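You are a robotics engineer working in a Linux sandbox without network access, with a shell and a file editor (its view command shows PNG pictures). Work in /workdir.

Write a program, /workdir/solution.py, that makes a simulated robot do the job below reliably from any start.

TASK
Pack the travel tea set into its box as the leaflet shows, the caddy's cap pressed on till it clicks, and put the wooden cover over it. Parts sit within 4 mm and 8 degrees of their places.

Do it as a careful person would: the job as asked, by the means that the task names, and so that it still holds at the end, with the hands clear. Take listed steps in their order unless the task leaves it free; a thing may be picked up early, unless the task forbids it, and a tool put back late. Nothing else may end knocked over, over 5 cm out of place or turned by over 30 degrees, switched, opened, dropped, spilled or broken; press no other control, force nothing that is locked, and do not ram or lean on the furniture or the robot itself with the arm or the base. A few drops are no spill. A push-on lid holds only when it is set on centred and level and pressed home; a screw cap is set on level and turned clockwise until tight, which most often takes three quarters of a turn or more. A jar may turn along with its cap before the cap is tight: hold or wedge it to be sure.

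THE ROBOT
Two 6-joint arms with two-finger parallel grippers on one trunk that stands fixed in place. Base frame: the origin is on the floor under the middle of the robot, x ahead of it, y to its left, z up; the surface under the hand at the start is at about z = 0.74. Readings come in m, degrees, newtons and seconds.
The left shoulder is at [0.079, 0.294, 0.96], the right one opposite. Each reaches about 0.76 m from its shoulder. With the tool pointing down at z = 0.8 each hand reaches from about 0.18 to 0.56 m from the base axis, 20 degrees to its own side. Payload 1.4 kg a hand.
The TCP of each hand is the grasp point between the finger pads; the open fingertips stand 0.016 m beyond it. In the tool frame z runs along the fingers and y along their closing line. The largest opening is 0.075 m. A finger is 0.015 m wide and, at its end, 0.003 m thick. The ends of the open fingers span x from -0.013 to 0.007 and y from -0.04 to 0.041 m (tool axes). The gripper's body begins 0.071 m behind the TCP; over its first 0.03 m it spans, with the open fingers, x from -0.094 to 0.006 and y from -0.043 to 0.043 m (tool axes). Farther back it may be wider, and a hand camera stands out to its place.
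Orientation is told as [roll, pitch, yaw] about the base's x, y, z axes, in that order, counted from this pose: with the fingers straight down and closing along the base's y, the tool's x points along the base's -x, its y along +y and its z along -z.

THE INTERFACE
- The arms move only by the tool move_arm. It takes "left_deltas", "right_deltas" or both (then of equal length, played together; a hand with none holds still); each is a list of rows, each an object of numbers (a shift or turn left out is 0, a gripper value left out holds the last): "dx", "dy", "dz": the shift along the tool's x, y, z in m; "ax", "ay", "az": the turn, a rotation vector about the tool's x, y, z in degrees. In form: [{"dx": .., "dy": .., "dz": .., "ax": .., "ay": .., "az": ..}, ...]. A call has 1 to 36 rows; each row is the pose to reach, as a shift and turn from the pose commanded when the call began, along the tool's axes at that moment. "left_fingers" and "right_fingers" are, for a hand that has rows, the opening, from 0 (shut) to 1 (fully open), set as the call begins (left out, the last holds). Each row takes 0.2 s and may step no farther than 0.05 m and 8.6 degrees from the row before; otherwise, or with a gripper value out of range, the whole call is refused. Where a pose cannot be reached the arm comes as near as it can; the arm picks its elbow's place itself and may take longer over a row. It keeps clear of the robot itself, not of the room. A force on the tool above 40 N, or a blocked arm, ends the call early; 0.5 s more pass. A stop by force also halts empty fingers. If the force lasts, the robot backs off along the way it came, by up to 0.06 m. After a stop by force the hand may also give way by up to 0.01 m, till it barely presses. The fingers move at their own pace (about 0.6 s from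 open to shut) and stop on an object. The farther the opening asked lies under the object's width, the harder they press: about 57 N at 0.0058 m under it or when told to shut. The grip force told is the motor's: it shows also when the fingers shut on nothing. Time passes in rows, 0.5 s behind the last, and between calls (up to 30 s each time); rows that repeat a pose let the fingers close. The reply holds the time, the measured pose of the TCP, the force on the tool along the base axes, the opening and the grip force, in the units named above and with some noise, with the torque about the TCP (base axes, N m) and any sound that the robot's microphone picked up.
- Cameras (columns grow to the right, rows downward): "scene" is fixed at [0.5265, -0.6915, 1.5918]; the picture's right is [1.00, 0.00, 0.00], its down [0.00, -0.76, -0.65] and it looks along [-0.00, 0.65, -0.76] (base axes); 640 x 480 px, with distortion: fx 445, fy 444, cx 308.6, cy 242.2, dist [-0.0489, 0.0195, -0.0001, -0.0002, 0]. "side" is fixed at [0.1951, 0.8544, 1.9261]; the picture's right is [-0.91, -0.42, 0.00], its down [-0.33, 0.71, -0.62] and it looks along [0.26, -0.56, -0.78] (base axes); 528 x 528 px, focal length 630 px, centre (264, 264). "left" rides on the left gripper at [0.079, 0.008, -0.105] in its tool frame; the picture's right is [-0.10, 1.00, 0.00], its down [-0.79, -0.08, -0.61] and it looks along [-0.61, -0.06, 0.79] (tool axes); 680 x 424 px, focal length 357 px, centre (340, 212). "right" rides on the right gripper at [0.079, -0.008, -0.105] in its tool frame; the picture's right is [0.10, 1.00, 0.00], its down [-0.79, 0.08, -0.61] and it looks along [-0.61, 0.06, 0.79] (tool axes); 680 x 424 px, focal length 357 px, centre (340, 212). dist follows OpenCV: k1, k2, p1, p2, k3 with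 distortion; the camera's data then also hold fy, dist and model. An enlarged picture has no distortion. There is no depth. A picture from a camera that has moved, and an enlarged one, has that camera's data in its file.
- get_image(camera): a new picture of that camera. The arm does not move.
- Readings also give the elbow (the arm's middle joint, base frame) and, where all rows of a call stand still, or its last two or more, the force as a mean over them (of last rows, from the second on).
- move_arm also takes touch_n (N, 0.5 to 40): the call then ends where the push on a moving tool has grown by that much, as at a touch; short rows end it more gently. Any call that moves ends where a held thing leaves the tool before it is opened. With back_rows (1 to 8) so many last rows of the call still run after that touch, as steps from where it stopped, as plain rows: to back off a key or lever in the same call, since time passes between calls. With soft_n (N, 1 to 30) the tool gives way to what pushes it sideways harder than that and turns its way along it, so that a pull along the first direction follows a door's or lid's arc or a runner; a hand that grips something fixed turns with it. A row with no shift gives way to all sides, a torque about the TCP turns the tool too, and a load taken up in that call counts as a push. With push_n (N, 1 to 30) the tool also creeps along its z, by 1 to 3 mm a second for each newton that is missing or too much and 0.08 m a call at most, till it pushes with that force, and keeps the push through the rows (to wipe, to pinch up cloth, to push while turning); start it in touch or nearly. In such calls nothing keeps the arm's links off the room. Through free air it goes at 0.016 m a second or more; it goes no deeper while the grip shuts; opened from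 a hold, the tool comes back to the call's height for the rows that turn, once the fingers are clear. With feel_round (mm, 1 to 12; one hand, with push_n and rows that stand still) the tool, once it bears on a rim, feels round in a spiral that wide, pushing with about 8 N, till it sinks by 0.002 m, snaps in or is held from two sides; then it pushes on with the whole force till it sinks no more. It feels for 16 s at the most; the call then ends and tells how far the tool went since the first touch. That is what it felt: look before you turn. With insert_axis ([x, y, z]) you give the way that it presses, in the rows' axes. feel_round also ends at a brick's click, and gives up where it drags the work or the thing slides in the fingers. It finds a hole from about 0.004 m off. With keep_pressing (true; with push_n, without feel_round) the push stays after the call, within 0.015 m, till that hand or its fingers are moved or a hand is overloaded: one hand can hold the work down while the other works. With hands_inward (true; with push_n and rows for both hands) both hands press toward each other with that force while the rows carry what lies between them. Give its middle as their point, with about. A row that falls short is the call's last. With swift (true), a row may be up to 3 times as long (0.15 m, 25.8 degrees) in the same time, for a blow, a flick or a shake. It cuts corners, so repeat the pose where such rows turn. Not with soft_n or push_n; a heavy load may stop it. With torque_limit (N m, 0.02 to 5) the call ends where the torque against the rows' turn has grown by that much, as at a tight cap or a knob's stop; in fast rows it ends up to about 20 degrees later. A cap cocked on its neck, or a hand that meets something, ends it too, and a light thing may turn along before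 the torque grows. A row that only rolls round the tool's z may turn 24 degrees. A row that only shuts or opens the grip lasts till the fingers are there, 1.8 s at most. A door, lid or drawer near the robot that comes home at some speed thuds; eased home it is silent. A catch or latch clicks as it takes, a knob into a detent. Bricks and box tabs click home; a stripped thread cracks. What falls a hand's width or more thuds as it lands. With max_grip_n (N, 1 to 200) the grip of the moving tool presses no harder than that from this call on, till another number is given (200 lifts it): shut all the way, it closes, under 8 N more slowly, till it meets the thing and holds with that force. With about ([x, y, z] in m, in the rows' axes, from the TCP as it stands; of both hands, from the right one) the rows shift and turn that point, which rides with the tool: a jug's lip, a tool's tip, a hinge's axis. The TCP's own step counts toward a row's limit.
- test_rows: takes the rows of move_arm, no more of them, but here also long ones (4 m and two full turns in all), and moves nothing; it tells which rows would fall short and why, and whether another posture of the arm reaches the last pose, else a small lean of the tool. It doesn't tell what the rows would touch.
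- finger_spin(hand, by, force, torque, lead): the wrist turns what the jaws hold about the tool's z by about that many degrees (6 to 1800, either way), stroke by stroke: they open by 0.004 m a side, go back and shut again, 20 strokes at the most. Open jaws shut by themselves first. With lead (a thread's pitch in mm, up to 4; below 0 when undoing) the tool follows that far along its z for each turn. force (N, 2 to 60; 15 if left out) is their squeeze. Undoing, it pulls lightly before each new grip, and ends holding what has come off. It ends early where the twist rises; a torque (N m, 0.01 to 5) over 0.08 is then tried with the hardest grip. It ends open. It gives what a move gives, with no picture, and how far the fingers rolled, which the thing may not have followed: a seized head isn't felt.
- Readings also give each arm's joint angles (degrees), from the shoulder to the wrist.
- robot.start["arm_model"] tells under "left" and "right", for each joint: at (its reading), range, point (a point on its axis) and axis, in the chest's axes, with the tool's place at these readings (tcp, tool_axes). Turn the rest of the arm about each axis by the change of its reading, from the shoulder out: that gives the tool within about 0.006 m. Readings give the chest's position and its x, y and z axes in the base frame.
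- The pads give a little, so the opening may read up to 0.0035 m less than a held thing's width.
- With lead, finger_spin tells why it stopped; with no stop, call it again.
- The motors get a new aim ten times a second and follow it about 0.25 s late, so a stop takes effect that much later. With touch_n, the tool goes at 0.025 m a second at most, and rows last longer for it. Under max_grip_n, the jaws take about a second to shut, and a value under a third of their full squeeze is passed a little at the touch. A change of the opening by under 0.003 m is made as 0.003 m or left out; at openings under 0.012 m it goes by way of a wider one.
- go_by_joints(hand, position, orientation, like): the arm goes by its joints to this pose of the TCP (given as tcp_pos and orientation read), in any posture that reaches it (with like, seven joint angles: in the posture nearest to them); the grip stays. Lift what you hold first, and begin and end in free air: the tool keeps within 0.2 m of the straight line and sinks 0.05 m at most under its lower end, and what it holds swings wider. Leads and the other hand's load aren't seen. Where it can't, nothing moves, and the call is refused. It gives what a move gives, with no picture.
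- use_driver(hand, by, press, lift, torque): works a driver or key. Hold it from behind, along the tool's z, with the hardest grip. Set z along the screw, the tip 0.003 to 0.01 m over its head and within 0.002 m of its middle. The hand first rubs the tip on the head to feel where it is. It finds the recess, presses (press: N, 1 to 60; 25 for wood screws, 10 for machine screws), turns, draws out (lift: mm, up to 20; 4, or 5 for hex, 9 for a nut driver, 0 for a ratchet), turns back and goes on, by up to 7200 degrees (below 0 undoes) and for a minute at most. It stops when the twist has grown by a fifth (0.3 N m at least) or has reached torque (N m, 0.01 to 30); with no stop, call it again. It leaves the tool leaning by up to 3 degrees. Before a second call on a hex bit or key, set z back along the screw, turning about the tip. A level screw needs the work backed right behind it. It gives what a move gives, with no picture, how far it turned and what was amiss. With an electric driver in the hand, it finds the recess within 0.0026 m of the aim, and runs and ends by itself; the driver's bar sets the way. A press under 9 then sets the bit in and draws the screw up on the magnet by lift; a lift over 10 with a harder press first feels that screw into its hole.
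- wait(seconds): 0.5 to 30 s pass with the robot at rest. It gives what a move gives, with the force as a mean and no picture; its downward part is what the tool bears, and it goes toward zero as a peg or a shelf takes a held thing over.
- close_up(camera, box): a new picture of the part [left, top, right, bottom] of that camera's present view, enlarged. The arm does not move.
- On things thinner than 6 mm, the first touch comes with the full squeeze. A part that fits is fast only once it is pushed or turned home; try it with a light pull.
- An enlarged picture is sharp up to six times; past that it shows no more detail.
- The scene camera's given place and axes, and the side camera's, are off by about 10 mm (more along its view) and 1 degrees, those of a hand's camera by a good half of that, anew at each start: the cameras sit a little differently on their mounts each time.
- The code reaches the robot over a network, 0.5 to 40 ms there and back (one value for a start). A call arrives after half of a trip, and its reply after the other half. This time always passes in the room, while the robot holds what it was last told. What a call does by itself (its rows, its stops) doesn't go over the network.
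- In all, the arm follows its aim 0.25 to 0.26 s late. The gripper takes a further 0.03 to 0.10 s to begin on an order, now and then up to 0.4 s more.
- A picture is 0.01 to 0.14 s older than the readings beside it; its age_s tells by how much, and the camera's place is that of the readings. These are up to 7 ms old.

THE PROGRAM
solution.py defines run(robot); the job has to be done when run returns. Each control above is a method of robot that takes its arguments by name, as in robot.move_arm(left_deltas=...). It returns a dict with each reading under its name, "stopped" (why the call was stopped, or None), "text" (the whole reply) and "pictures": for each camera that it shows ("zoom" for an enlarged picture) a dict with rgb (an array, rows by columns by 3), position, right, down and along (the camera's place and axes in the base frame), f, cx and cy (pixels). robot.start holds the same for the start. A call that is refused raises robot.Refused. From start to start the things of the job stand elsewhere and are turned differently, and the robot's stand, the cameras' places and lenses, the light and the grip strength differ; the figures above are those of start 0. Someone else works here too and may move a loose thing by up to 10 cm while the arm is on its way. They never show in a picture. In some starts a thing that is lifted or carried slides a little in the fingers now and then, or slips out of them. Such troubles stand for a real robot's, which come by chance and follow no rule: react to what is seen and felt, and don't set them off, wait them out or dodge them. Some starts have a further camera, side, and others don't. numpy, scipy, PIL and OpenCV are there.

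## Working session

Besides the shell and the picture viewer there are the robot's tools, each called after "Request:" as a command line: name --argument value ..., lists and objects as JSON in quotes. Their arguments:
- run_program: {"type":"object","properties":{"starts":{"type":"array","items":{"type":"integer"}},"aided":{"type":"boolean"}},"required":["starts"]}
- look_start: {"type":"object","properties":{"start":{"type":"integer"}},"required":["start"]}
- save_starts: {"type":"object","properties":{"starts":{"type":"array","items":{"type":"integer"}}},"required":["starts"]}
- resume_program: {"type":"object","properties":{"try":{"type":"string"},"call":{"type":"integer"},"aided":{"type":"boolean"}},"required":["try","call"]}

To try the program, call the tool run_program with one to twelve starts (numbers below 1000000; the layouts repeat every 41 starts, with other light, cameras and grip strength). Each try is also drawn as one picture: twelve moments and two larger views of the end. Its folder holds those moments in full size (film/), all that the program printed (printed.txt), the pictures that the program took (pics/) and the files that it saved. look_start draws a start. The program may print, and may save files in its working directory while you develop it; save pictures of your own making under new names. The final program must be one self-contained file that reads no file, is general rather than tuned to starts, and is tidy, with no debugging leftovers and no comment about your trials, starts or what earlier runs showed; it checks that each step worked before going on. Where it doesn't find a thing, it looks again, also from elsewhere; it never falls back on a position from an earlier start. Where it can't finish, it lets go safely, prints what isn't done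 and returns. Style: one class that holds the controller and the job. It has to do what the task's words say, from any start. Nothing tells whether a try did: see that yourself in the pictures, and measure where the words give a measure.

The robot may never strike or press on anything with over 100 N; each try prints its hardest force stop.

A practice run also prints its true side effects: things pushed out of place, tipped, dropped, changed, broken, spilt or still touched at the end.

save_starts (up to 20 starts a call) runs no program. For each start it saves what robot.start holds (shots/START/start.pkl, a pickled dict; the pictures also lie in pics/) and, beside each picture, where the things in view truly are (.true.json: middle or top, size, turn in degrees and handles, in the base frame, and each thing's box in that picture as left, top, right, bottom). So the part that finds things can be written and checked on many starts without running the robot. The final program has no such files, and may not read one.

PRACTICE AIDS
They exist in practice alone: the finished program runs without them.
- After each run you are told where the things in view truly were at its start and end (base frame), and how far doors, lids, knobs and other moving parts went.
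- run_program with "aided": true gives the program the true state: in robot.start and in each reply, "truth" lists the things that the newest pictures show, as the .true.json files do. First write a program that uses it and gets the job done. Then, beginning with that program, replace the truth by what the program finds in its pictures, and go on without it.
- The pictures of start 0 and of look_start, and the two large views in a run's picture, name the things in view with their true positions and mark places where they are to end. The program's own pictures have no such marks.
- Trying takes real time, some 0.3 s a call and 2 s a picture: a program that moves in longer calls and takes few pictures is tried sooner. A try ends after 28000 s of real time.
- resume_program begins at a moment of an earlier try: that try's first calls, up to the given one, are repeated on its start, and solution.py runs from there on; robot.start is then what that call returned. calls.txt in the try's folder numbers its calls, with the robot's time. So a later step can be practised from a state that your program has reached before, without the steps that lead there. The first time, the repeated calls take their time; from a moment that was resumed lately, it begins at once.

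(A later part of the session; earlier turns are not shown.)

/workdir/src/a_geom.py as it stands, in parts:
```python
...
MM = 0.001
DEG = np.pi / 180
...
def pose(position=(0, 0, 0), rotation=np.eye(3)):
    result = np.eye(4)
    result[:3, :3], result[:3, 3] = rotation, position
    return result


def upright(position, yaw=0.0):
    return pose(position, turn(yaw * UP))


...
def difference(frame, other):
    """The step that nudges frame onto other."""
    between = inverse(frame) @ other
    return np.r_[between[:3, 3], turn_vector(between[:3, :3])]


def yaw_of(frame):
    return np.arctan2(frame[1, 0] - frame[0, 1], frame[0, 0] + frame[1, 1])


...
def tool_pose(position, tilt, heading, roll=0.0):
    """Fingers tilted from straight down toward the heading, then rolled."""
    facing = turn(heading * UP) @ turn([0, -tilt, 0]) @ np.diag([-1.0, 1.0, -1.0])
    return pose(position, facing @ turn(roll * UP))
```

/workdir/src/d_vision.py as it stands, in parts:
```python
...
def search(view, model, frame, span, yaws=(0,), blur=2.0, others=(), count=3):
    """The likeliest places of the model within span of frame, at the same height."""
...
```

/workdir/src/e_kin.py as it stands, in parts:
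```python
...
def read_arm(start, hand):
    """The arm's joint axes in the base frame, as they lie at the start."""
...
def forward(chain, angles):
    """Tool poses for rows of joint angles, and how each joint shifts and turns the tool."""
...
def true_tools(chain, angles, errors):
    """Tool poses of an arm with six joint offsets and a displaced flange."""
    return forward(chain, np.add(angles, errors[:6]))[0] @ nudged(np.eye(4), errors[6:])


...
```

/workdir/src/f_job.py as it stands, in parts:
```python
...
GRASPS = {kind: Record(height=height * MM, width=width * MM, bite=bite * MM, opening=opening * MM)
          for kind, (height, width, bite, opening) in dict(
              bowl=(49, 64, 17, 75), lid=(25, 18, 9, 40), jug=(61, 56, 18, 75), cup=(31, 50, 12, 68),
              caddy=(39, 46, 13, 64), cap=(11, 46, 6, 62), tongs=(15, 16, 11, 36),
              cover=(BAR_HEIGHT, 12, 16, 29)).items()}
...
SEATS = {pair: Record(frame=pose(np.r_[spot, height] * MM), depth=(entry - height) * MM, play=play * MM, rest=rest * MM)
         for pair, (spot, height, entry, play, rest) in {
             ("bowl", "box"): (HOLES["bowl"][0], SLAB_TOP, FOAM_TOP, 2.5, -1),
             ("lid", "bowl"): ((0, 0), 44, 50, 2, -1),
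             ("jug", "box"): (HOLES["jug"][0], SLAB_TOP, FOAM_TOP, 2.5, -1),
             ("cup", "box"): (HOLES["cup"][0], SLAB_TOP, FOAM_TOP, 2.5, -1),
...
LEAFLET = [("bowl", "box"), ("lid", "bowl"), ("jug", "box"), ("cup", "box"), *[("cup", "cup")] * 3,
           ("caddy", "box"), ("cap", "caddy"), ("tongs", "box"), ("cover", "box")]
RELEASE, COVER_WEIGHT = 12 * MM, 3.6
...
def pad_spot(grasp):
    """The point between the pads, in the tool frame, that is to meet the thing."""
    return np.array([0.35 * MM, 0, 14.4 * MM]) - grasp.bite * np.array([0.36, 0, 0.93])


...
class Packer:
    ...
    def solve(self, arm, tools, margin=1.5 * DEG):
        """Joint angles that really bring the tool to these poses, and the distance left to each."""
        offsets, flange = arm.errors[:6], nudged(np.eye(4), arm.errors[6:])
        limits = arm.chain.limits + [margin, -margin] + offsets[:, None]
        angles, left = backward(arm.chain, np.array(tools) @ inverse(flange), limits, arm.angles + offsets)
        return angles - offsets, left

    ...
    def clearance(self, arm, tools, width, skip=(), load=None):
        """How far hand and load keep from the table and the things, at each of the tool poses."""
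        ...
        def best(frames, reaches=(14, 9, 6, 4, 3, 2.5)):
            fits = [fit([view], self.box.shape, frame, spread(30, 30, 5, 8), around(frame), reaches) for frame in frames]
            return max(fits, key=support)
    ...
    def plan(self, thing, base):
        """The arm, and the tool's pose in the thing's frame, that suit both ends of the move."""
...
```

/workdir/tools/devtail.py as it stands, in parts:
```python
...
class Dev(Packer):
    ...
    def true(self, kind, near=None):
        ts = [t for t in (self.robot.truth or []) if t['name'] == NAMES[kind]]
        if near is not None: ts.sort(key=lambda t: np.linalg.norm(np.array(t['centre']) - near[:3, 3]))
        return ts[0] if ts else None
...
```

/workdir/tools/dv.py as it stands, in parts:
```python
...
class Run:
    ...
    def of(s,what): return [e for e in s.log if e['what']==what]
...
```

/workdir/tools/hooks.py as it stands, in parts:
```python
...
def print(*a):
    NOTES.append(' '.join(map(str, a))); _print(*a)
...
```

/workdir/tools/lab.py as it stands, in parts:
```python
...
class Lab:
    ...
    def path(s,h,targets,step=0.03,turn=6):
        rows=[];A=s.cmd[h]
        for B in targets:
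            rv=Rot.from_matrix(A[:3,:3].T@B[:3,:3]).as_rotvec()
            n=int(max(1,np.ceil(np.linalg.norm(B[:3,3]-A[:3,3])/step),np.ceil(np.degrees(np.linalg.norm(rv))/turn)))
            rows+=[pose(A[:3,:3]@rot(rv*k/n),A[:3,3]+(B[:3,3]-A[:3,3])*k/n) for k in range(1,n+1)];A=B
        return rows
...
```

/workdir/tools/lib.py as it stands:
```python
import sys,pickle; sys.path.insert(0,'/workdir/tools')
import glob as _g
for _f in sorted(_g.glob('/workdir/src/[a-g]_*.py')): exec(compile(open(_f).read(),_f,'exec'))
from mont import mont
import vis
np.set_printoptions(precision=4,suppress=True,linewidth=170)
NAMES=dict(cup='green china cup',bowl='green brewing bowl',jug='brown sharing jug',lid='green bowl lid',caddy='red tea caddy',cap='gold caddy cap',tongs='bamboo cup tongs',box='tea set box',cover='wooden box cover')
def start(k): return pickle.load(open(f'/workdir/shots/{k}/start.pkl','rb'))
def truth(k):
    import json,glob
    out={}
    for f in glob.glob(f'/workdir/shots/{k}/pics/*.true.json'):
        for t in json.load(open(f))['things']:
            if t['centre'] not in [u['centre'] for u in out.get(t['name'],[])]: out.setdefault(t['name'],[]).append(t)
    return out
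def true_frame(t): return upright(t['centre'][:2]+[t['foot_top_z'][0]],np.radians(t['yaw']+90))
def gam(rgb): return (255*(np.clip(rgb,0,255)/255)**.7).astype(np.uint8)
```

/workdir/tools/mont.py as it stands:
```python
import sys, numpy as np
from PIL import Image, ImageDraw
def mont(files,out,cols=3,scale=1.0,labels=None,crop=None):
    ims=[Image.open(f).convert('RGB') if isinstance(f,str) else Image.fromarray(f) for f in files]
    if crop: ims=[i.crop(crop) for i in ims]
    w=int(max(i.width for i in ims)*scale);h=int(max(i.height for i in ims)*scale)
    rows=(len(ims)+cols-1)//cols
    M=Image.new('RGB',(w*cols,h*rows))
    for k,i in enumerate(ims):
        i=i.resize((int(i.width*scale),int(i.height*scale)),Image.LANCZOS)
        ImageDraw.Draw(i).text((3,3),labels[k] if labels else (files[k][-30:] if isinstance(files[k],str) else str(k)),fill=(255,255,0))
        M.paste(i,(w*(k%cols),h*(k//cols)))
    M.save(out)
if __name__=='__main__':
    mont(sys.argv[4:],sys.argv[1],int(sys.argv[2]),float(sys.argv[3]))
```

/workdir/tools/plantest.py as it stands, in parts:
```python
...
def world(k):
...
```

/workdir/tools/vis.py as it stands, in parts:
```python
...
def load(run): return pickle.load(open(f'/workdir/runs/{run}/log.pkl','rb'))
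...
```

Request:
resume_program --try "025_start9" --call 281 --aided true

```text
start 9: the program ran to its end; ended at 646 s after 40 calls; force stops 0; side effects: set cover is still touched; picture: runs/026_start9/film.png
truly, at the start (base frame, m): tea set box middle [0.46, -0.01, 0.756], turned -90.0 degrees; green brewing bowl middle [0.516, -0.396, 0.769], turned 2.0 degrees; green bowl lid middle [0.505, 0.32, 0.758], turned 6.0 degrees; brown sharing jug middle [0.491, 0.411, 0.775], turned -84.0 degrees; green china cup middle [0.511, 0.228, 0.76], turned 6.0 degrees; green china cup middle [0.401, 0.399, 0.76], turned 6.0 degrees; green china cup middle [0.409, 0.309, 0.76], turned 6.0 degrees; green china cup middle [0.421, 0.22, 0.76], turned 6.0 degrees; red tea caddy middle [0.504, -0.214, 0.774], turned 2.0 degrees; bamboo cup tongs middle [0.422, -0.309, 0.752], turned -84.0 degrees; wooden box cover middle [0.667, -0.003, 0.801], turned -86.0 degrees; gold caddy cap middle [0.509, -0.301, 0.752], turned 2.0 degrees; cream tea tray middle [0.469, 0.316, 0.747], turned -84.0 degrees; cream tea tray middle [0.477, -0.307, 0.747], turned -88.0 degrees; striped towel middle [0.484, -0.581, 0.755], its own corners [[0.614, -0.546, 0.741], [0.363, -0.479, 0.741], [0.366, -0.686, 0.741], [0.618, -0.673, 0.744]], 34% lying open
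truly, at the end (base frame, m): tea set box middle [0.46, -0.01, 0.756], turned -90.0 degrees; green brewing bowl middle [0.499, 0.068, 0.777], turned 60.0 degrees; green bowl lid middle [0.499, 0.067, 0.81], turned -25.0 degrees; brown sharing jug middle [0.499, -0.011, 0.783], turned -89.0 degrees; green china cup middle [0.417, 0.073, 0.778], turned -16.0 degrees; green china cup middle [0.418, 0.072, 0.798], turned -45.0 degrees; green china cup middle [0.418, 0.072, 0.788], turned -27.0 degrees; green china cup middle [0.417, 0.073, 0.768], turned -8.0 degrees; red tea caddy middle [0.499, -0.094, 0.782], turned 16.0 degrees; bamboo cup tongs middle [0.414, -0.045, 0.774], turned -89.0 degrees; wooden box cover middle [0.677, -0.038, 0.809], turned -89.0 degrees; gold caddy cap middle [0.499, -0.094, 0.811], turned 32.0 degrees; cream tea tray middle [0.477, -0.307, 0.747], turned -88.0 degrees; cream tea tray middle [0.469, 0.316, 0.747], turned -84.0 degrees; leaflet middle [0.819, 0.37, 0.873], turned -90.0 degrees
64.4 886. ] [10.2, -4.6, -3.2] lag [ 0.  -0.7 -0.2  0.9 -0.   0. ] 
   [307] !! None ['stops so far: 1']
up 307 [ 26.8  66.4  55.5  -4.3  89.3 104.7] [682.1 -63.5 886.2] [5.2, -1.6, -3.9] lag [ 0.1 -1.3 -0.5  1.5  0.1  0.1] 
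   [308] !! None ['stops so far: 1']
up 308 [ 26.8  65.9  55.5  -3.   89.3 104.8] [680.6 -63.2 886.7] [-0.1, -1.1, -4.0] lag [ 0.  -1.7 -0.8  1.3  0.1 -0. ] 
   [309] !! None ['stops so far: 1']
up 309 [ 26.8  65.2  55.4  -1.1  89.3 104.8] [678.7 -61.9 888.9] [0.5, 0.3, -4.8] lag [ 0.1 -1.8 -0.9  0.5  0.1 -0. ] 
   [310] !! None ['stops so far: 1']
up 310 [ 26.8  64.6  55.2   0.6  89.4 104.8] [676.4 -61.6 891.3] [2.3, -1.8, -4.1] lag [-0.  -2.  -1.  -0.1 -0.  -0. ] 
   [311] !! None ['stops so far: 1']
up 311 [ 26.8  63.9  55.2   2.3  89.4 104.8] [674.6 -60.2 894.1] [6.9, -4.3, -5.3] lag [ 0.  -2.1 -1.2 -0.7 -0.   0. ] 
   [312] !! None ['stops so far: 1']
up 312 [ 26.8  63.2  55.2   4.   89.4 104.8] [671.9 -59.2 895.8] [-5.4, 3.1, -4.7] lag [ 0.  -2.3 -1.5 -1.3  0.  -0. ] 
   [313] !! None ['stops so far: 1']
up 313 [ 26.8  62.4  55.    5.5  89.4 104.8] [670.4 -58.3 901.9] [7.0, -1.4, -4.4] lag [ 0.  -2.3 -1.6 -1.8 -0.  -0. ] 
   [314] !! None ['stops so far: 1']
up 314 [ 26.8  61.5  54.9   6.6  89.4 104.8] [669.9 -57.3 909.8] [9.0, -3.7, -6.3] lag [ 0.1 -2.2 -1.7 -1.8 -0.  -0. ] 
   [315] !! stopped in row 2 (left hand): the arm was blocked; the commanded pose is now the measured one ['stops so far: 2', 'stopped in row 2 (left hand): the arm was blocked; the commanded pose is now the measured one']
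up 315 [ 26.8  61.5  55.    9.5  89.5 104.8] [663.7 -54.1 898.3] [-0.9, -0.8, -1.5] lag [0. 0. 0. 0. 0. 0.] stopped in row 2 (le
waited 316 [ 26.8  61.5  55.    9.5  89.5 104.8] [663.7 -54.1 898.3] [-0.1, 1.0, -0.9] lag [0. 0. 0. 0. 0. 0.] 
   [317] !! None ['stops so far: 2']
still 317 [ 26.8  61.5  55.    9.5  89.5 104.8] [663.7 -54.1 898.3] [0.4, -0.6, -0.8] lag [0. 0. 0. 0. 0. 0.] 
   [318] !! None ['stops so far: 2']
down 318 [ 26.8  61.7  55.1   9.   89.4 104.8] [664.5 -54.1 896.9] [-1.6, 0.2, 0.5] lag [ 0.   0.6  0.2 -0.6  0.1  0. ] 
   [319] !! None ['stops so far: 2']
down 319 [ 26.8  62.2  55.4   7.3  89.4 104.8] [665.9 -55.7 894.6] [-5.4, 2.7, 0.7] lag [-0.   1.   0.1  0.   0.1 -0. ] 
   [320] !! None ['stops so far: 2']
down 320 [ 26.8  63.   55.5   5.7  89.3 105. ] [668.4 -56.9 890.9] [-6.1, 3.3, 0.8] lag [ 0.   1.   0.3  0.6  0.2 -0.2] 
VERDICT FAIL cover [217.  -28.   -3.5] tilt 4 yaw 1.0
real 126 cpu 16 sim 645.8 calls 320
```

```bash
cd /workdir; grep -v '!! None' runs/026_start9/printed.txt | cut -c1-170 | head -24
```

```text
before 298 [ 26.9  66.6  55.8  -5.   89.3 104.7] [681.4 -64.6 883.4] [-7.6, 4.8, 1.6] lag [ 0.1  0.8 -0.3  0.1  0.1  0.2] 
bear 299 [ 26.8  66.6  55.6  -4.6  89.3 104.7] [681.6 -64.6 883.9] [-8.6, 4.2, 0.5] lag [ 0.1  0.5 -0.3 -1.1  0.   0.4] 
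bear 300 [ 26.8  66.6  55.6  -4.7  89.3 104.7] [681.8 -64.7 884.3] [-5.4, 2.8, 0.2] lag [ 0.1  0.2 -0.5 -1.7 -0.1  0.5] 
bear 301 [ 26.9  66.5  55.5  -4.7  89.3 104.7] [681.5 -65.1 885.2] [2.2, 0.2, -1.4] lag [ 0.1 -0.  -0.6 -2.5 -0.2  0.7] 
bear 302 [ 26.8  66.5  55.5  -4.7  89.3 104.7] [681.8 -64.7 885.3] [-2.6, 2.1, -1.8] lag [ 0.1 -0.3 -0.8 -3.2 -0.2  0.8] 
bear 303 [ 26.9  66.5  55.5  -4.7  89.3 104.8] [682.1 -64.9 886.4] [-5.9, 3.3, -1.8] lag [ 0.1 -0.6 -1.  -4.  -0.3  0.8] 
bear 304 [ 26.9  66.5  55.4  -5.5  89.4 105. ] [683.5 -65.9 890.1] [4.4, -1.3, -4.2] lag [ 0.1 -0.9 -1.1 -3.9 -0.4  0.7] 
   [305] !! stopped in row 2 (left hand): the arm was blocked; the commanded pose is now the measured one ['stops so far: 1', 'stopped in row 2 (left hand): the arm was b
still 305 [ 26.8  66.7  55.5  -4.9  89.4 104.8] [682.6 -64.7 884.4] [-1.0, -0.8, -0.7] lag [0. 0. 0. 0. 0. 0.] stopped in row 2 (le
up 306 [ 26.8  66.6  55.4  -4.7  89.4 104.8] [682.8 -64.4 886. ] [10.2, -4.6, -3.2] lag [ 0.  -0.7 -0.2  0.9 -0.   0. ] 
up 307 [ 26.8  66.4  55.5  -4.3  89.3 104.7] [682.1 -63.5 886.2] [5.2, -1.6, -3.9] lag [ 0.1 -1.3 -0.5  1.5  0.1  0.1] 
up 308 [ 26.8  65.9  55.5  -3.   89.3 104.8] [680.6 -63.2 886.7] [-0.1, -1.1, -4.0] lag [ 0.  -1.7 -0.8  1.3  0.1 -0. ] 
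up 309 [ 26.8  65.2  55.4  -1.1  89.3 104.8] [678.7 -61.9 888.9] [0.5, 0.3, -4.8] lag [ 0.1 -1.8 -0.9  0.5  0.1 -0. ] 
up 310 [ 26.8  64.6  55.2   0.6  89.4 104.8] [676.4 -61.6 891.3] [2.3, -1.8, -4.1] lag [-0.  -2.  -1.  -0.1 -0.  -0. ] 
up 311 [ 26.8  63.9  55.2   2.3  89.4 104.8] [674.6 -60.2 894.1] [6.9, -4.3, -5.3] lag [ 0.  -2.1 -1.2 -0.7 -0.   0. ] 
up 312 [ 26.8  63.2  55.2   4.   89.4 104.8] [671.9 -59.2 895.8] [-5.4, 3.1, -4.7] lag [ 0.  -2.3 -1.5 -1.3  0.  -0. ] 
up 313 [ 26.8  62.4  55.    5.5  89.4 104.8] [670.4 -58.3 901.9] [7.0, -1.4, -4.4] lag [ 0.  -2.3 -1.6 -1.8 -0.  -0. ] 
up 314 [ 26.8  61.5  54.9   6.6  89.4 104.8] [669.9 -57.3 909.8] [9.0, -3.7, -6.3] lag [ 0.1 -2.2 -1.7 -1.8 -0.  -0. ] 
   [315] !! stopped in row 2 (left hand): the arm was blocked; the commanded pose is now the measured one ['stops so far: 2', 'stopped in row 2 (left hand): the arm was b
up 315 [ 26.8  61.5  55.    9.5  89.5 104.8] [663.7 -54.1 898.3] [-0.9, -0.8, -1.5] lag [0. 0. 0. 0. 0. 0.] stopped in row 2 (le
waited 316 [ 26.8  61.5  55.    9.5  89.5 104.8] [663.7 -54.1 898.3] [-0.1, 1.0, -0.9] lag [0. 0. 0. 0. 0. 0.] 
still 317 [ 26.8  61.5  55.    9.5  89.5 104.8] [663.7 -54.1 898.3] [0.4, -0.6, -0.8] lag [0. 0. 0. 0. 0. 0.] 
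down 318 [ 26.8  61.7  55.1   9.   89.4 104.8] [664.5 -54.1 896.9] [-1.6, 0.2, 0.5] lag [ 0.   0.6  0.2 -0.6  0.1  0. ] 
down 319 [ 26.8  62.2  55.4   7.3  89.4 104.8] [665.9 -55.7 894.6] [-5.4, 2.7, 0.7] lag [-0.   1.   0.1  0.   0.1 -0. ] 
```

```bash
cd /workdir/tools; cat > t9d.py <<'E'
from dv import *
np.set_printoptions(precision=1,suppress=True,linewidth=220)
def row(R,h,a,lag):
    ch=read_arm(R.start,h); f=forward(ch,[a,a+lag])[0]; t=true_tools(ch,a,R.arms[h].errors)[0]
    d=lambda p,q:f"{np.linalg.norm(p[:3,3]-q[:3,3])/MM:.0f}mm {np.linalg.norm(difference(p,q)[3:])/DEG:.1f}d"
    return f"read-cmd {d(f[0],f[1])}  true-cmd {d(t,f[1])} offs {R.arms[h].errors[:6]/DEG} lag {lag/DEG}"
for d in sorted(glob.glob('/workdir/runs/02[25]_*')):
    R=Run(os.path.basename(d)); best=[]
    ch={h:read_arm(R.start,h) for h in('left','right')}
    for e in R.of('drive'):
        a=e['after']; f=forward(ch[e['hand']],[a,a+e['lag']])[0]
        best.append((np.linalg.norm(f[1,:3,3]-f[0,:3,3])/MM,e))
    e=max(best,key=lambda b:b[0])[1]
    t={c['n']:c['out'].get('t') for c in R.of('call')}
    if e['lag'].any(): print(os.path.basename(d),row(R,e['hand'],e['after'],e['lag']),len(e['path']),round(t[e['n']]-t[e['n']-1],2))
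R=Run('025_start9')
print('305',row(R,'left',np.array([26.9,66.5,55.4,-5.5,89.4,105.])*DEG,np.array([0.1,-0.9,-1.1,-3.9,-0.4,0.7])*DEG))
print('314',row(R,'left',np.array([26.8,61.5,54.9,6.6,89.4,104.8])*DEG,np.array([0.1,-2.2,-1.7,-1.8,0,0])*DEG))
E
python t9d.py | cut -c1-200; sed -n '297,316p' ../runs/026_start9/calls.txt | tr '\n' ';';  sed -n '297,304p' ../runs/025_start9/calls.txt | tr '\n' ';'
```

```text
297 621.9 s move_arm;298 622.9 s move_arm;299 623.8 s move_arm;300 624.8 s move_arm;301 625.7 s move_arm;302 626.7 s move_arm;303 627.6 s move_arm;304 628.6 s move_arm;305 630.0 s move_arm;306 631.0 s move_arm;307 631.9 s move_arm;308 632.9 s move_arm;309 633.8 s move_arm;310 634.8 s move_arm;311 635.7 s move_arm;312 636.7 s move_arm;313 637.6 s move_arm;314 638.6 s move_arm;315 640.0 s move_arm;316 641.6 s wait;297 620.1 s move_arm;298 621.1 s move_arm;299 623.3 s move_arm;300 626.2 s move_arm;301 629.0 s move_arm;302 631.9 s move_arm;303 634.8 s move_arm;304 642.4 s move_arm;Traceback (most recent call last):
  File "/workdir/tools/t9d.py", line 15, in <module>
    if e['lag'].any(): print(os.path.basename(d),row(R,e['hand'],e['after'],e['lag']),len(e['path']),round(t[e['n']]-t[e['n']-1],2))
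                                                                                                           ~~~~~~~~~^~~~~~~~~~~~
TypeError: unsupported operand type(s) for -: 'float' and 'NoneType'
```

```bash
cd /workdir/tools; sed -i "s/round(t\[e\['n'\]\]-t\[e\['n'\]-1\],2)/round(t[e['n']]-(t[e['n']-1] or t[e['n']-2]),2)/" t9d.py; python t9d.py | cut -c1-200
```

```text
022_start1 read-cmd 5mm 0.8d  true-cmd 25mm 5.2d offs [-1.6  0.5  0.2  3.4  0.6 -2.9] lag [-0.3 -0.7  0.1 -0.1 -0.3 -0.6] 21 5.2
022_start15 read-cmd 45mm 6.2d  true-cmd 58mm 8.5d offs [ 0.5  0.   0.3  2.   1.  -1.8] lag [ 0.1 -2.8 -0.3 -3.1 -1.4  0.5] 6 1.9
022_start3 read-cmd 50mm 6.3d  true-cmd 61mm 9.1d offs [-0.5 -0.1  1.   0.7  2.5  1. ] lag [-0.  -2.5 -1.7 -2.1 -1.2  0.5] 6 1.9
022_start4 read-cmd 52mm 6.7d  true-cmd 49mm 4.8d offs [ 1.7  0.3 -0.2 -2.3 -0.2  0.1] lag [ 0.1 -2.7 -1.  -3.  -0.6  0.5] 6 1.9
022_start6 read-cmd 18mm 2.0d  true-cmd 23mm 3.5d offs [0.3 0.2 0.2 0.9 1.  0.6] lag [-0.1 -1.2 -1.2  0.5 -0.1  0.1] 7 2.1
022_start7 read-cmd 57mm 6.9d  true-cmd 75mm 10.0d offs [-0.1  0.3  0.5  1.9  0.8 -1.1] lag [ 0.1 -2.5 -2.1 -2.4 -0.8  0.7] 6 1.9
025_start0 read-cmd 57mm 7.0d  true-cmd 59mm 6.6d offs [ 1.3  0.2  0.1 -1.2 -0.3 -0.7] lag [-0.1 -2.9 -0.7 -3.3 -0.1  0.7] 6 1.9
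025_start1 read-cmd 48mm 6.1d  true-cmd 50mm 7.1d offs [ 1.5  0.4  0.  -1.   0.1  2.8] lag [ 0.  -2.5 -1.4 -2.4 -1.2  0.7] 6 1.9
025_start10 read-cmd 52mm 6.2d  true-cmd 44mm 4.5d offs [ 0.4  0.1 -0.2 -2.1 -0.   1. ] lag [ 0.1 -2.7 -1.6 -2.  -0.9  0.6] 6 1.9
025_start11 read-cmd 16mm 2.1d  true-cmd 20mm 2.8d offs [-1.   0.4  0.4 -1.5  0.4  0.7] lag [ 0.1 -1.3 -0.7  0.  -0.  -0.1] 6 1.9
025_start12 read-cmd 59mm 7.4d  true-cmd 71mm 9.7d offs [ 1.   0.1  0.3  0.7  0.2 -2.9] lag [-0.1 -2.7 -1.4 -3.3 -0.4  0.7] 6 1.9
025_start13 read-cmd 53mm 6.4d  true-cmd 39mm 3.3d offs [ 1.3  0.2 -0.3 -4.8 -0.2 -1.7] lag [ 0.  -2.6 -1.8 -2.  -0.9  0.6] 6 2.0
025_start14 read-cmd 57mm 6.9d  true-cmd 82mm 10.4d offs [-2.5  0.4  0.2  2.6 -1.  -3.8] lag [ 0.2 -2.6 -1.7 -2.6 -0.7  0.8] 6 1.9
025_start2 read-cmd 63mm 7.7d  true-cmd 51mm 4.4d offs [ 1.4  0.6 -0.8 -4.2 -1.2  0.5] lag [ 0.  -3.2 -0.6 -3.7  0.2 -0.8] 6 1.9
025_start5 read-cmd 51mm 6.4d  true-cmd 66mm 9.0d offs [-0.6  0.1  0.7  2.  -0.3 -0.9] lag [ 0.2 -3.  -0.7 -2.8 -1.   0.6] 6 1.9
025_start6 read-cmd 53mm 6.5d  true-cmd 60mm 8.1d offs [0.2 0.1 0.3 0.9 1.  0.7] lag [ 0.1 -2.7 -1.4 -2.5 -0.7  0.7] 6 2.0
025_start8 read-cmd 50mm 6.4d  true-cmd 48mm 7.0d offs [ 0.7  0.1  0.  -1.1  2.6  1.7] lag [-0.  -2.5 -1.5 -2.5 -1.3  0.7] 6 2.0
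025_start9 read-cmd 23mm 0.8d  true-cmd 37mm 5.6d offs [ 3.4  0.5 -0.5 -2.7  1.1 -0.7] lag [-0.   2.2  1.2 -2.6  0.1 -0.1] 2 2.6
305 read-cmd 37mm 5.9d  true-cmd 86mm 13.3d offs [-3.8  0.5  0.6  5.3 -0.1  1.6] lag [ 0.1 -0.9 -1.1 -3.9 -0.4  0.7]
314 read-cmd 48mm 5.7d  true-cmd 92mm 13.2d offs [-3.8  0.5  0.6  5.3 -0.1  1.6] lag [ 0.1 -2.2 -1.7 -1.8  0.   0. ]
```

```bash
cd /workdir/tools; cat > t5.py <<'E'
from dv import *
import re
np.set_printoptions(precision=1,suppress=True,linewidth=220)
for d in sorted(glob.glob('/workdir/runs/025_*')):
    R=Run(os.path.basename(d)); s=os.path.basename(d)
    for h in ('left','right'):
        rows=[]
        for e in R.of('call'):
            m=re.search(h+r" joints allow a turn about the tool's z of: \[(.*), (.*)\]",e['out']['text'])
            if m: rows.append((e['out'][h+'_joint angles'][6],float(m[1]),float(m[2]),e['n']))
        r=np.array(rows); j=r[:,0]; up=np.abs(r[:,2 if h=='left' else 1]); dn=np.abs(r[:,1 if h=='left' else 2])
        # try both sign conventions
        s+=f" | {h} j6 {j.min():.0f}..{j.max():.0f} hi {np.percentile(j+up,[0,98])} lo {np.percentile(j-dn,[2,100])} roll {(R.arms[h].errors[5])/DEG:.1f} {(R.arms[h].errors[11])/DEG:.1f}"
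    print(s)
R=Run('025_start5')
for e in R.of('call'):
    if 270<=e['n']<=290 and e['name']=='move_arm': print(e['n'],np.array(e['out']['right_joint angles']),re.findall(r"right joints allow.*|right hand out.*",e['out']['text']))
print(R.start['arm_model']['right']['range'])
E
python t5.py | cut -c1-220
```

```text
025_start0 | left j6 -52..44 hi [110.4 123.4] lo [-123.8 -108.9] roll 1.3 -0.4 | right j6 -98..104 hi [108.8 124.5] lo [-121.1   38.6] roll -0.7 -0.1
025_start1 | left j6 -48..50 hi [110.4 125.7] lo [-125.2   30.4] roll -2.9 0.6 | right j6 -45..111 hi [109.3 129. ] lo [-129.5 -112.9] roll 2.8 0.8
025_start10 | left j6 -60..44 hi [111.5 128.2] lo [-125.9 -109.8] roll 3.3 -0.6 | right j6 -43..111 hi [107.5 124.7] lo [-129.4 -112. ] roll 1.0 0.3
025_start11 | left j6 -67..50 hi [-47.9 126.6] lo [-120.3   30.3] roll 0.7 -0.1 | right j6 -39..56 hi [113.9 127.1] lo [-124.5 -112.6] roll -3.7 -0.9
025_start12 | left j6 -57..46 hi [112.  123.6] lo [-122.9 -109. ] roll -0.2 0.1 | right j6 -96..112 hi [108.1 125.8] lo [-125.3 -111.5] roll -2.9 -0.5
025_start13 | left j6 -51..46 hi [110.6 126.9] lo [-126.  -108.8] roll 1.6 -0.2 | right j6 -104..106 hi [107.9 128.7] lo [-125.9 -111.3] roll -1.7 -0.4
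025_start14 | left j6 -58..46 hi [112. 125.] lo [-123.1 -109.9] roll 0.1 -0.0 | right j6 -96..114 hi [111.5 128.6] lo [-124.  -111.4] roll -3.8 -0.7
025_start2 | left j6 -49..52 hi [112.3 125.4] lo [-124.6 -112.7] roll -2.6 0.7 | right j6 -106..49 hi [-41.4 124.8] lo [-122.2 -108.8] roll 0.5 0.0
025_start5 | left j6 -55..44 hi [113.  126.1] lo [-126.1 -109.6] roll 2.0 -0.4 | right j6 -105..108 hi [108.2 126. ] lo [-125.3 -109. ] roll -0.9 -0.1
025_start6 | left j6 -60..113 hi [110.5 122.7] lo [-123.9 -109. ] roll 0.7 -0.2 | right j6 -98..55 hi [114.3 129.5] lo [-125.3 -108.4] roll -2.8 -0.7
025_start8 | left j6 -49..48 hi [110.9 124.3] lo [-124.8 -111.1] roll 0.7 -0.2 | right j6 -44..113 hi [108.2 126.3] lo [-130.4 -113.3] roll 1.7 0.5
025_start9 | left j6 -57..106 hi [110.5 125. ] lo [-124.    54.9] roll 1.6 -0.4 | right j6 -100..51 hi [111.3 130.6] lo [-126.9 -109.3] roll -0.7 -0.1
271 [11.1 63.7  0.  60.5  2.  69.7 94.2] ["right joints allow a turn about the tool's z of: [20.0, -210.0]"]
272 [11.1 63.9  0.  59.9  2.5 69.6 94.2] ["right joints allow a turn about the tool's z of: [20.0, -210.0]"]
273 [11.3 63.9  0.  59.3  2.6 69.7 94.4] ["right joints allow a turn about the tool's z of: [20.0, -210.0]"]
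274 [11.2 61.9  0.  57.2  6.  69.6 94.4] ["right joints allow a turn about the tool's z of: [20.0, -210.0]"]
276 [ 25.3   4.9   0.  130.7 -12.7  85.5 107.5] ["right joints allow a turn about the tool's z of: [10.0, -230.0]"]
278 [ 29.3  13.5   0.  139.8 -32.6  92.  106.2] ["right joints allow a turn about the tool's z of: [10.0, -230.0]"]
280 [ 25.9  21.9   0.  138.3 -37.7  86.6 108.3] ["right joints allow a turn about the tool's z of: [0.0, -230.0]"]
282 [ 26.   22.2   0.  138.6 -38.3  86.6 108.3] ["right joints allow a turn about the tool's z of: [0.0, -230.0]"]
283 [ 25.8  22.1   0.  138.6 -38.4  86.5 108.2] ["right hand out of reach, approached as far as the arm can: row 1 (row 1: the arm can't take that pose from this posture; short by 0.0 m and 3.0 degrees)", "right joints a
284 [ 25.3  14.8   0.  147.4 -41.5  85.9 107.5] ["right joints allow a turn about the tool's z of: [10.0, -230.0]"]
285 [ 25.3  16.1   0.  149.9 -47.   85.7 107.1] ["right joints allow a turn about the tool's z of: [10.0, -230.0]"]
286 [ 25.3  16.1   0.  150.  -47.   85.6 107.1] []
287 [ 33.5   5.6   0.  106.   52.5  90.9   1.9] ["right joints allow a turn about the tool's z of: [120.0, -120.0]"]
288 [ 33.8   2.2   0.  111.8  48.5  91.2   1.4] ["right joints allow a turn about the tool's z of: [120.0, -120.0]"]
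289 [ 33.6   5.4   0.  106.4  52.1  91.1   2.2] ["right joints allow a turn about the tool's z of: [120.0, -120.0]"]
290 [ 33.8   3.7   0.  111.   49.1  91.3   2.3] ["right joints allow a turn about the tool's z of: [120.0, -120.0]"]
[[-148.0, 173.0], [-88.0, 118.0], [0.0, 0.0], [2.0, 175.0], [-88.0, 88.0], [2.0, 178.0], [-118.0, 118.0]]
```

```bash
cd /workdir/tools; cat plantest.py; cat lib.py | head -40; cat > t11.py <<'E'
from lib import *
import json,glob
from PIL import Image
rows=[]
for s in range(40):
    t=json.load(open(glob.glob(f'/workdir/shots/{s}/pics/*scene.true.json')[0])); t=t if isinstance(t,list) else t['things']
    b=[x for x in t if x['name']=='tea set box'][0]
    rows.append((b['centre'][1],b['centre'][0],s,[(x['name'],x['centre'][:2]) for x in t if x['name'].split()[-1] not in('box','cup','lid','jug','bowl','caddy','cap','tongs','cover','tray')]))
for r in sorted(rows)[:9]+sorted(rows)[-3:]: print(r)
ss=[r[2] for r in sorted(rows)[:3]+sorted(rows)[-1:]]
mont([np.array(Image.open(glob.glob(f'/workdir/shots/{s}/pics/*scene.png')[0]).convert('RGB')) for s in ss],'/workdir/view/m.png',2,1,[str(s) for s in ss])
E
python t11.py
```

```text
from lib import *
import time
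def world(k):
    s=start(k); p=Packer(Record(start=s)); T=truth(k)
    p.box.frame=true_frame(T[NAMES['box']][0]); p.things=[p.box]
    for kind in NAMES:
        if kind!='box':
            for t in T.get(NAMES[kind],[]):
                p.things.append(Thing(kind,true_frame(t) if kind in KEYED else upright(true_frame(t)[:3,3])))

    for a in p.arms:
        a.angles=p.solve(a,[tool_pose((0.29,a.side*0.45,0.96),10*DEG,a.side*25*DEG)])[0][0]
    return p
if __name__=='__main__':
  for k in map(int,sys.argv[1:]):
    p=world(k); packed=dict(box=p.box); out=[]; t0=time.time()
    for kind,b in LEAFLET:
        base=packed[b]; th=min([t for t in p.things if t.kind==kind and not t.base],key=lambda t:np.linalg.norm(t.frame[:2,3]-base.frame[:2,3]))
        seat=base.frame@SEATS[kind,b].frame
        try:
            arm,hold=p.plan(th,base); g=GRASPS[kind]; tool=th.frame@hold
            c1=p.clearance(arm,[tool],g.opening,[th])[0]; arm.load,arm.grip,arm.width=th,inverse(hold),g.width; y=p.seat_yaw(arm,base); t2=seat@upright((0,0,0),y)@hold
            c2=p.clearance(arm,[t2],g.width+RELEASE,[base])[0]; arm.load=None
            hd=lambda t:np.degrees(np.arctan2(t[1,2],t[0,2]))
            out.append(f"{kind}:{arm.hand[0]}{np.degrees(np.arccos(-tool[2,2])):.0f}/{hd(tool):.0f}/{hd(t2):.0f}({c1/MM:.0f},{c2/MM:.0f})")
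        except Trouble as e: out.append(f'{kind}:FAIL')
        th.frame=seat; th.base=base; packed[kind]=th
    print(k,(p.box.frame[:2,3]/MM).round(),' '.join(out),f'{time.time()-t0:.0f}s',flush=True)
import sys,pickle; sys.path.insert(0,'/workdir/tools')
import glob as _g
for _f in sorted(_g.glob('/workdir/src/[a-g]_*.py')): exec(compile(open(_f).read(),_f,'exec'))
from mont import mont
import vis
np.set_printoptions(precision=4,suppress=True,linewidth=170)
NAMES=dict(cup='green china cup',bowl='green brewing bowl',jug='brown sharing jug',lid='green bowl lid',caddy='red tea caddy',cap='gold caddy cap',tongs='bamboo cup tongs',box='tea set box',cover='wooden box cover')
def start(k): return pickle.load(open(f'/workdir/shots/{k}/start.pkl','rb'))
def truth(k):
    import json,glob
    out={}
    for f in glob.glob(f'/workdir/shots/{k}/pics/*.true.json'):
        for t in json.load(open(f))['things']:
            if t['centre'] not in [u['centre'] for u in out.get(t['name'],[])]: out.setdefault(t['name'],[]).append(t)
    return out
def true_frame(t): return upright(t['centre'][:2]+[t['foot_top_z'][0]],np.radians(t['yaw']+90))
def gam(rgb): return (255*(np.clip(rgb,0,255)/255)**.7).astype(np.uint8)
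(-0.168, 0.465, 15, [])
(-0.168, 0.472, 37, [('green t-shirt', [0.523, 0.468])])
(-0.16, 0.51, 11, [('green t-shirt', [0.573, 0.468])])
(-0.118, 0.511, 18, [('green t-shirt', [0.573, 0.518])])
(-0.112, 0.508, 7, [('green t-shirt', [0.573, 0.518])])
(-0.11, 0.46, 8, [('green t-shirt', [0.523, 0.518])])
(-0.11, 0.46, 17, [])
(-0.11, 0.46, 19, [])
(-0.11, 0.46, 24, [])
(0.04, 0.51, 32, [('striped towel', [0.534, -0.531])])
(0.046, 0.459, 36, [])
(0.055, 0.468, 31, [('striped towel', [0.484, -0.531])])
```

View /workdir/view/m.png

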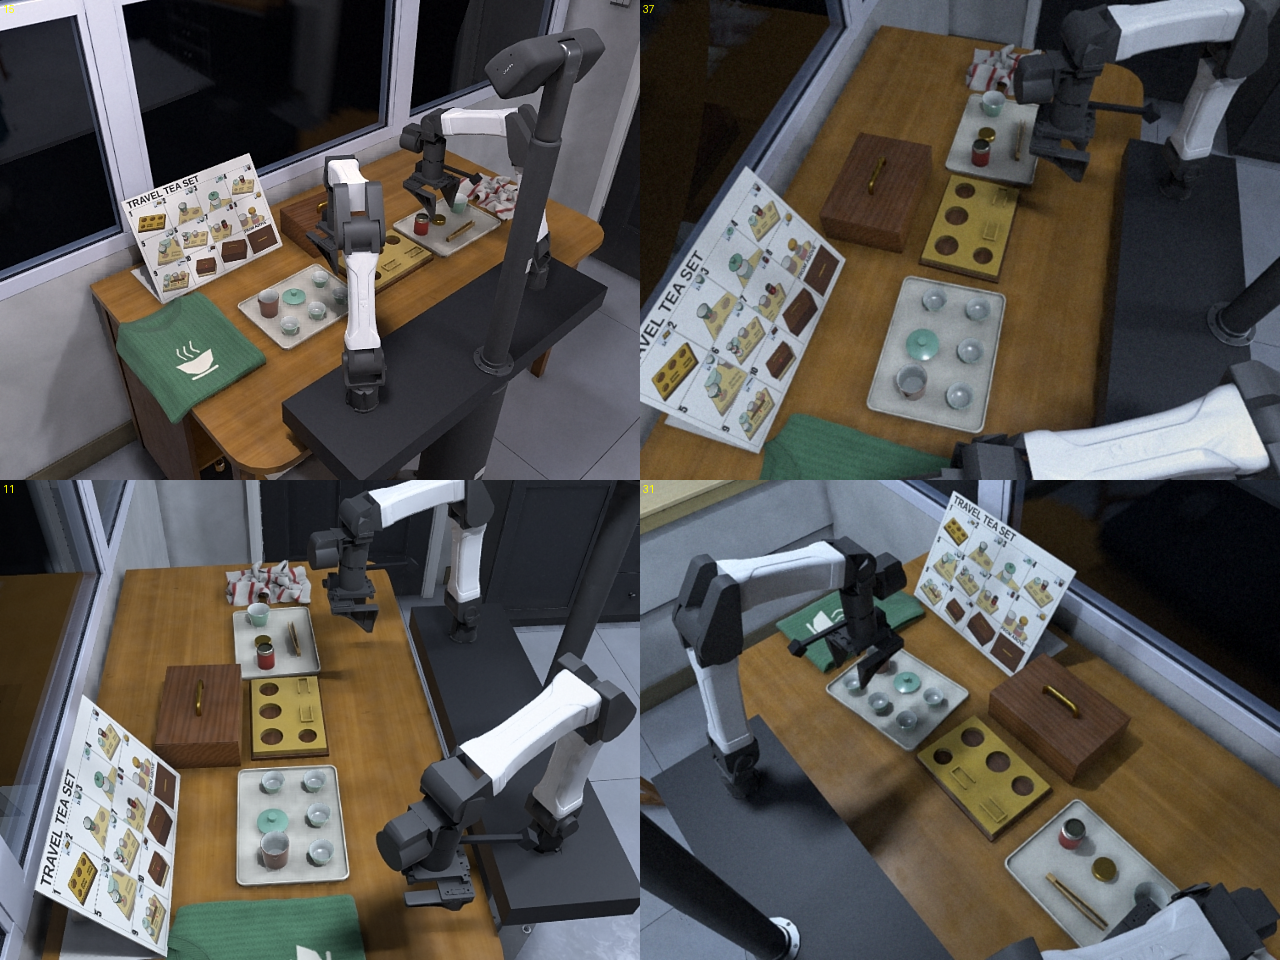

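```bash
cd /workdir/tools; cat > plantest2.py <<'E'
from plantest import *
for k in map(int,sys.argv[1:]):
    p=world(k); packed=dict(box=p.box); out=[]; t0=time.time()
    for kind,b in LEAFLET[:-1]:
        base=packed[b]; th=min([t for t in p.things if t.kind==kind and not t.base],key=lambda t:np.linalg.norm(t.frame[:2,3]-base.frame[:2,3]))
        seat=base.frame@SEATS[kind,b].frame
        try:
            arm,hold=p.plan(th,base); tool=th.frame@hold
            out.append(f"{kind}:{arm.hand[0]}{np.degrees(np.arccos(-tool[2,2])):.0f}")
        except Trouble as e: out.append(f'{kind}:FAIL')
        th.frame=seat; th.base=base; packed[kind]=th
    print(k,(p.box.frame[:2,3]/MM).round(),' '.join(out),flush=True)
E
(python plantest2.py $(seq 0 19) > /tmp/a.txt &  python plantest2.py $(seq 20 39) > /tmp/b.txt; wait); cat /tmp/a.txt /tmp/b.txt
```

```text
0 [509. -11.] bowl:r38 lid:l22 jug:l30 cup:l14 cup:l14 cup:l14 cup:l14 caddy:r18 cap:r22 tongs:r14
1 [ 470. -106.] bowl:r18 lid:l26 jug:l38 cup:l14 cup:l14 cup:l14 cup:l14 caddy:r14 cap:r14 tongs:FAIL
2 [511. -63.] bowl:r30 lid:l30 jug:l38 cup:l14 cup:l14 cup:l14 cup:l14 caddy:r14 cap:r18 tongs:r14
3 [460.  40.] bowl:r38 lid:l14 jug:l14 cup:l14 cup:l14 cup:l14 cup:l14 caddy:r14 cap:r14 tongs:r14
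4 [467. -51.] bowl:r26 lid:l22 jug:l30 cup:l14 cup:l14 cup:l14 cup:l14 caddy:r14 cap:r14 tongs:r14
5 [460. -60.] bowl:r22 lid:l18 jug:l30 cup:l14 cup:l14 cup:l14 cup:l14 caddy:r14 cap:r14 tongs:r14
6 [460. -10.] bowl:r30 lid:l14 jug:l22 cup:l14 cup:l14 cup:l14 cup:l14 caddy:r14 cap:r14 tongs:r14
7 [ 508. -112.] bowl:r26 lid:l34 jug:l46 cup:l14 cup:l18 cup:l18 cup:l18 caddy:r14 cap:r14 tongs:r14
8 [ 460. -110.] bowl:r14 lid:l26 jug:l38 cup:l14 cup:l14 cup:l14 cup:l14 caddy:r14 cap:r14 tongs:r14
9 [460. -10.] bowl:r30 lid:l14 jug:l22 cup:l14 cup:l14 cup:l14 cup:l14 caddy:r14 cap:r14 tongs:r14
10 [ 464. -104.] bowl:r14 lid:l26 jug:l34 cup:l14 cup:l14 cup:l14 cup:l14 caddy:r14 cap:r14 tongs:r14
11 [ 510. -160.] bowl:r26 lid:l42 jug:l54 cup:l22 cup:r18 cup:l26 cup:l26 caddy:r14 cap:r14 tongs:r14
12 [514. -10.] bowl:r38 lid:l26 jug:l34 cup:l14 cup:l14 cup:l14 cup:l14 caddy:r18 cap:r22 tongs:r14
13 [471. -60.] bowl:r22 lid:l22 jug:l30 cup:l14 cup:l14 cup:l14 cup:l14 caddy:r14 cap:r14 tongs:r14
14 [461. -13.] bowl:r26 lid:l14 jug:l22 cup:l14 cup:l14 cup:l14 cup:l14 caddy:r14 cap:r14 tongs:r14
15 [ 465. -168.] bowl:r14 lid:l34 jug:l46 cup:l18 cup:r14 cup:l18 cup:l18 caddy:r14 cap:r14 tongs:r14
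16 [466. -59.] bowl:r22 lid:l18 jug:l30 cup:l14 cup:l14 cup:l14 cup:l14 caddy:r14 cap:r14 tongs:r14
17 [ 460. -110.] bowl:r14 lid:l26 jug:l38 cup:l14 cup:l14 cup:l14 cup:l14 caddy:r14 cap:r14 tongs:FAIL
18 [ 511. -118.] bowl:r26 lid:l38 jug:l50 cup:l18 cup:l18 cup:l18 cup:l18 caddy:r14 cap:r14 tongs:r14
19 [ 460. -110.] bowl:r14 lid:l26 jug:l38 cup:l14 cup:l14 cup:l14 cup:l14 caddy:r14 cap:r14 tongs:r14
20 [510. -20.] bowl:r34 lid:l22 jug:l34 cup:l14 cup:l14 cup:l14 cup:l14 caddy:r18 cap:r22 tongs:r14
21 [464. -58.] bowl:r22 lid:l18 jug:l30 cup:l14 cup:l14 cup:l14 cup:l14 caddy:r14 cap:r14 tongs:r14
22 [473. -58.] bowl:r22 lid:l22 jug:l30 cup:l14 cup:l14 cup:l14 cup:l14 caddy:r14 cap:r14 tongs:r14
23 [510. -10.] bowl:r38 lid:l22 jug:l30 cup:l14 cup:l14 cup:l14 cup:l14 caddy:r18 cap:r22 tongs:r14
24 [ 460. -110.] bowl:r14 lid:l26 jug:l38 cup:l14 cup:l14 cup:l14 cup:l14 caddy:r14 cap:r14 tongs:FAIL
25 [460.   3.] bowl:r30 lid:l14 jug:l22 cup:l14 cup:l14 cup:l14 cup:l14 caddy:r14 cap:r14 tongs:r14
26 [460.  31.] bowl:r34 lid:l14 jug:l18 cup:l14 cup:l14 cup:l14 cup:l14 caddy:r14 cap:r14 tongs:r14
27 [517.   3.] bowl:r42 lid:l22 jug:l30 cup:l14 cup:l14 cup:l14 cup:l14 caddy:r22 cap:r22 tongs:r14
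28 [462. -56.] bowl:r22 lid:l18 jug:l30 cup:l14 cup:l14 cup:l14 cup:l14 caddy:r14 cap:r14 tongs:r14
29 [460. -60.] bowl:r22 lid:l18 jug:l30 cup:l14 cup:l14 cup:l14 cup:l14 caddy:r14 cap:r14 tongs:r14
30 [459. -72.] bowl:r18 lid:l22 jug:l30 cup:l14 cup:l14 cup:l14 cup:l14 caddy:r14 cap:r14 tongs:r14
31 [468.  55.] bowl:r38 lid:l14 jug:l14 cup:l14 cup:l14 cup:l14 cup:l14 caddy:r18 cap:r18 tongs:r14
32 [510.  40.] bowl:r46 lid:l18 jug:l26 cup:l14 cup:l14 cup:l14 cup:l14 caddy:r22 cap:r26 tongs:r14
33 [510. -10.] bowl:r38 lid:l22 jug:l30 cup:l14 cup:l14 cup:l14 cup:l14 caddy:r18 cap:r22 tongs:r14
34 [460. -60.] bowl:r22 lid:l18 jug:l30 cup:l14 cup:l14 cup:l14 cup:l14 caddy:r14 cap:r14 tongs:r14
35 [510. -60.] bowl:r30 lid:l30 jug:l38 cup:l14 cup:l14 cup:l14 cup:l14 caddy:r14 cap:r18 tongs:r14
36 [459.  46.] bowl:r38 lid:l14 jug:l14 cup:l14 cup:l14 cup:l14 cup:l14 caddy:r14 cap:r14 tongs:r14
37 [ 472. -168.] bowl:r14 lid:l34 jug:l50 cup:l18 cup:r14 cup:l18 cup:l22 caddy:r14 cap:r14 tongs:r14
38 [463. -66.] bowl:r22 lid:l22 jug:l30 cup:l14 cup:l14 cup:l14 cup:l14 caddy:r14 cap:r14 tongs:r14
39 [460.  40.] bowl:r38 lid:l14 jug:l14 cup:l14 cup:l14 cup:l14 cup:l14 caddy:r14 cap:r14 tongs:r14
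```

```bash
cd /workdir/tools; cat > t12.py <<'E'
from plantest import *
np.set_printoptions(precision=1,suppress=True,linewidth=220)
for k in (1,17,24,8):
    p=world(k); packed=dict(box=p.box)
    for kind,b in LEAFLET[:-1]:
        base=packed[b]; th=min([t for t in p.things if t.kind==kind and not t.base],key=lambda t:np.linalg.norm(t.frame[:2,3]-base.frame[:2,3]))
        seat=base.frame@SEATS[kind,b].frame
        if kind=='tongs':
            grasp=GRASPS[kind]; arm=p.arms[1]; print(k,th.frame[:3,3]/MM,yaw_of(th.frame)/DEG,yaw_of(seat)/DEG)
            for hd in (-90,90):
                holds=[upright((0,0,0),hd*DEG)@tool_pose((-0.01,0,grasp.height),t*DEG,0)@pose(-pad_spot(grasp)) for t in (14,22,30)]
                for name,fr,w,skip in (('take',th.frame,grasp.opening,[th]),('set',seat,grasp.width+RELEASE,[th,base])):
                    a,left=p.solve(arm,fr@holds,5*DEG); print('  ',hd,name,a[0]/DEG,left/MM,p.clearance(arm,fr@holds,w,skip)/MM)
        th.frame=seat; th.base=base; packed[kind]=th
E
python t12.py
```

```text
1 [ 415. -415.  744.] 4.0 2.0
   -90 take [-16.2  35.5 109.7  29.9 103.1  69.2] [0. 0. 0.] [17.5 16.6 16. ]
   -90 set [ 24.8  40.9  93.9  50.8 102.9 113. ] [ 2.1 24.5 49.5] [20.4 21.3  6.5]
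   90 take [ -19.6   39.3  102.8   43.7   77.2 -113. ] [ 6.8 30.1 55.9] [17.5 16.6 16. ]
   90 set [ 21.5  36.8 101.1  37.4  76.8 -69.9] [0. 0. 0.] [24.9 23.  22. ]
17 [ 415. -415.  744.] 4.0 0.0
   -90 take [-16.2  35.5 109.7  29.9 103.1  69.2] [0. 0. 0.] [17.5 16.6 16. ]
   -90 set [ 25.1  39.   97.3  49.7 102.7 113. ] [14.8 37.4 62.5] [20.4 21.3  6.5]
   90 take [ -19.6   39.3  102.7   43.6   77.2 -113. ] [ 6.8 30.1 55.9] [17.5 16.6 16. ]
   90 set [ 21.8  34.7 104.9  35.1  77.  -67.5] [0. 0. 0.] [24.9 23.  22. ]
24 [ 415. -415.  744.] 4.0 0.0
   -90 take [-16.2  35.5 109.7  29.9 103.1  69.2] [0. 0. 0.] [17.5 16.6 16. ]
   -90 set [ 25.1  39.   97.3  49.7 102.7 113. ] [14.8 37.4 62.5] [20.4 21.3  6.5]
   90 take [ -19.7   39.4  102.7   43.6   77.2 -113. ] [ 6.8 30.2 55.9] [17.5 16.6 16. ]
   90 set [ 21.8  34.6 104.9  35.1  77.  -67.6] [0. 0. 0.] [24.9 23.  22. ]
8 [ 415. -406.  744.] 2.0 0.0
   -90 take [-14.8  35.3 110.   30.5 103.4  72.7] [0. 0. 0.] [17.5 16.6 16. ]
   -90 set [ 25.1  39.   97.4  49.7 102.7 113. ] [14.9 37.5 62.6] [20.4 21.3  6.5]
   90 take [ -18.4   38.6  104.1   42.3   76.9 -110.9] [ 0.  12.8 39. ] [17.5 16.6 16. ]
   90 set [ 21.9  34.6 105.   35.1  77.  -67.5] [0. 0. 0.] [24.9 23.  22. ]
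```

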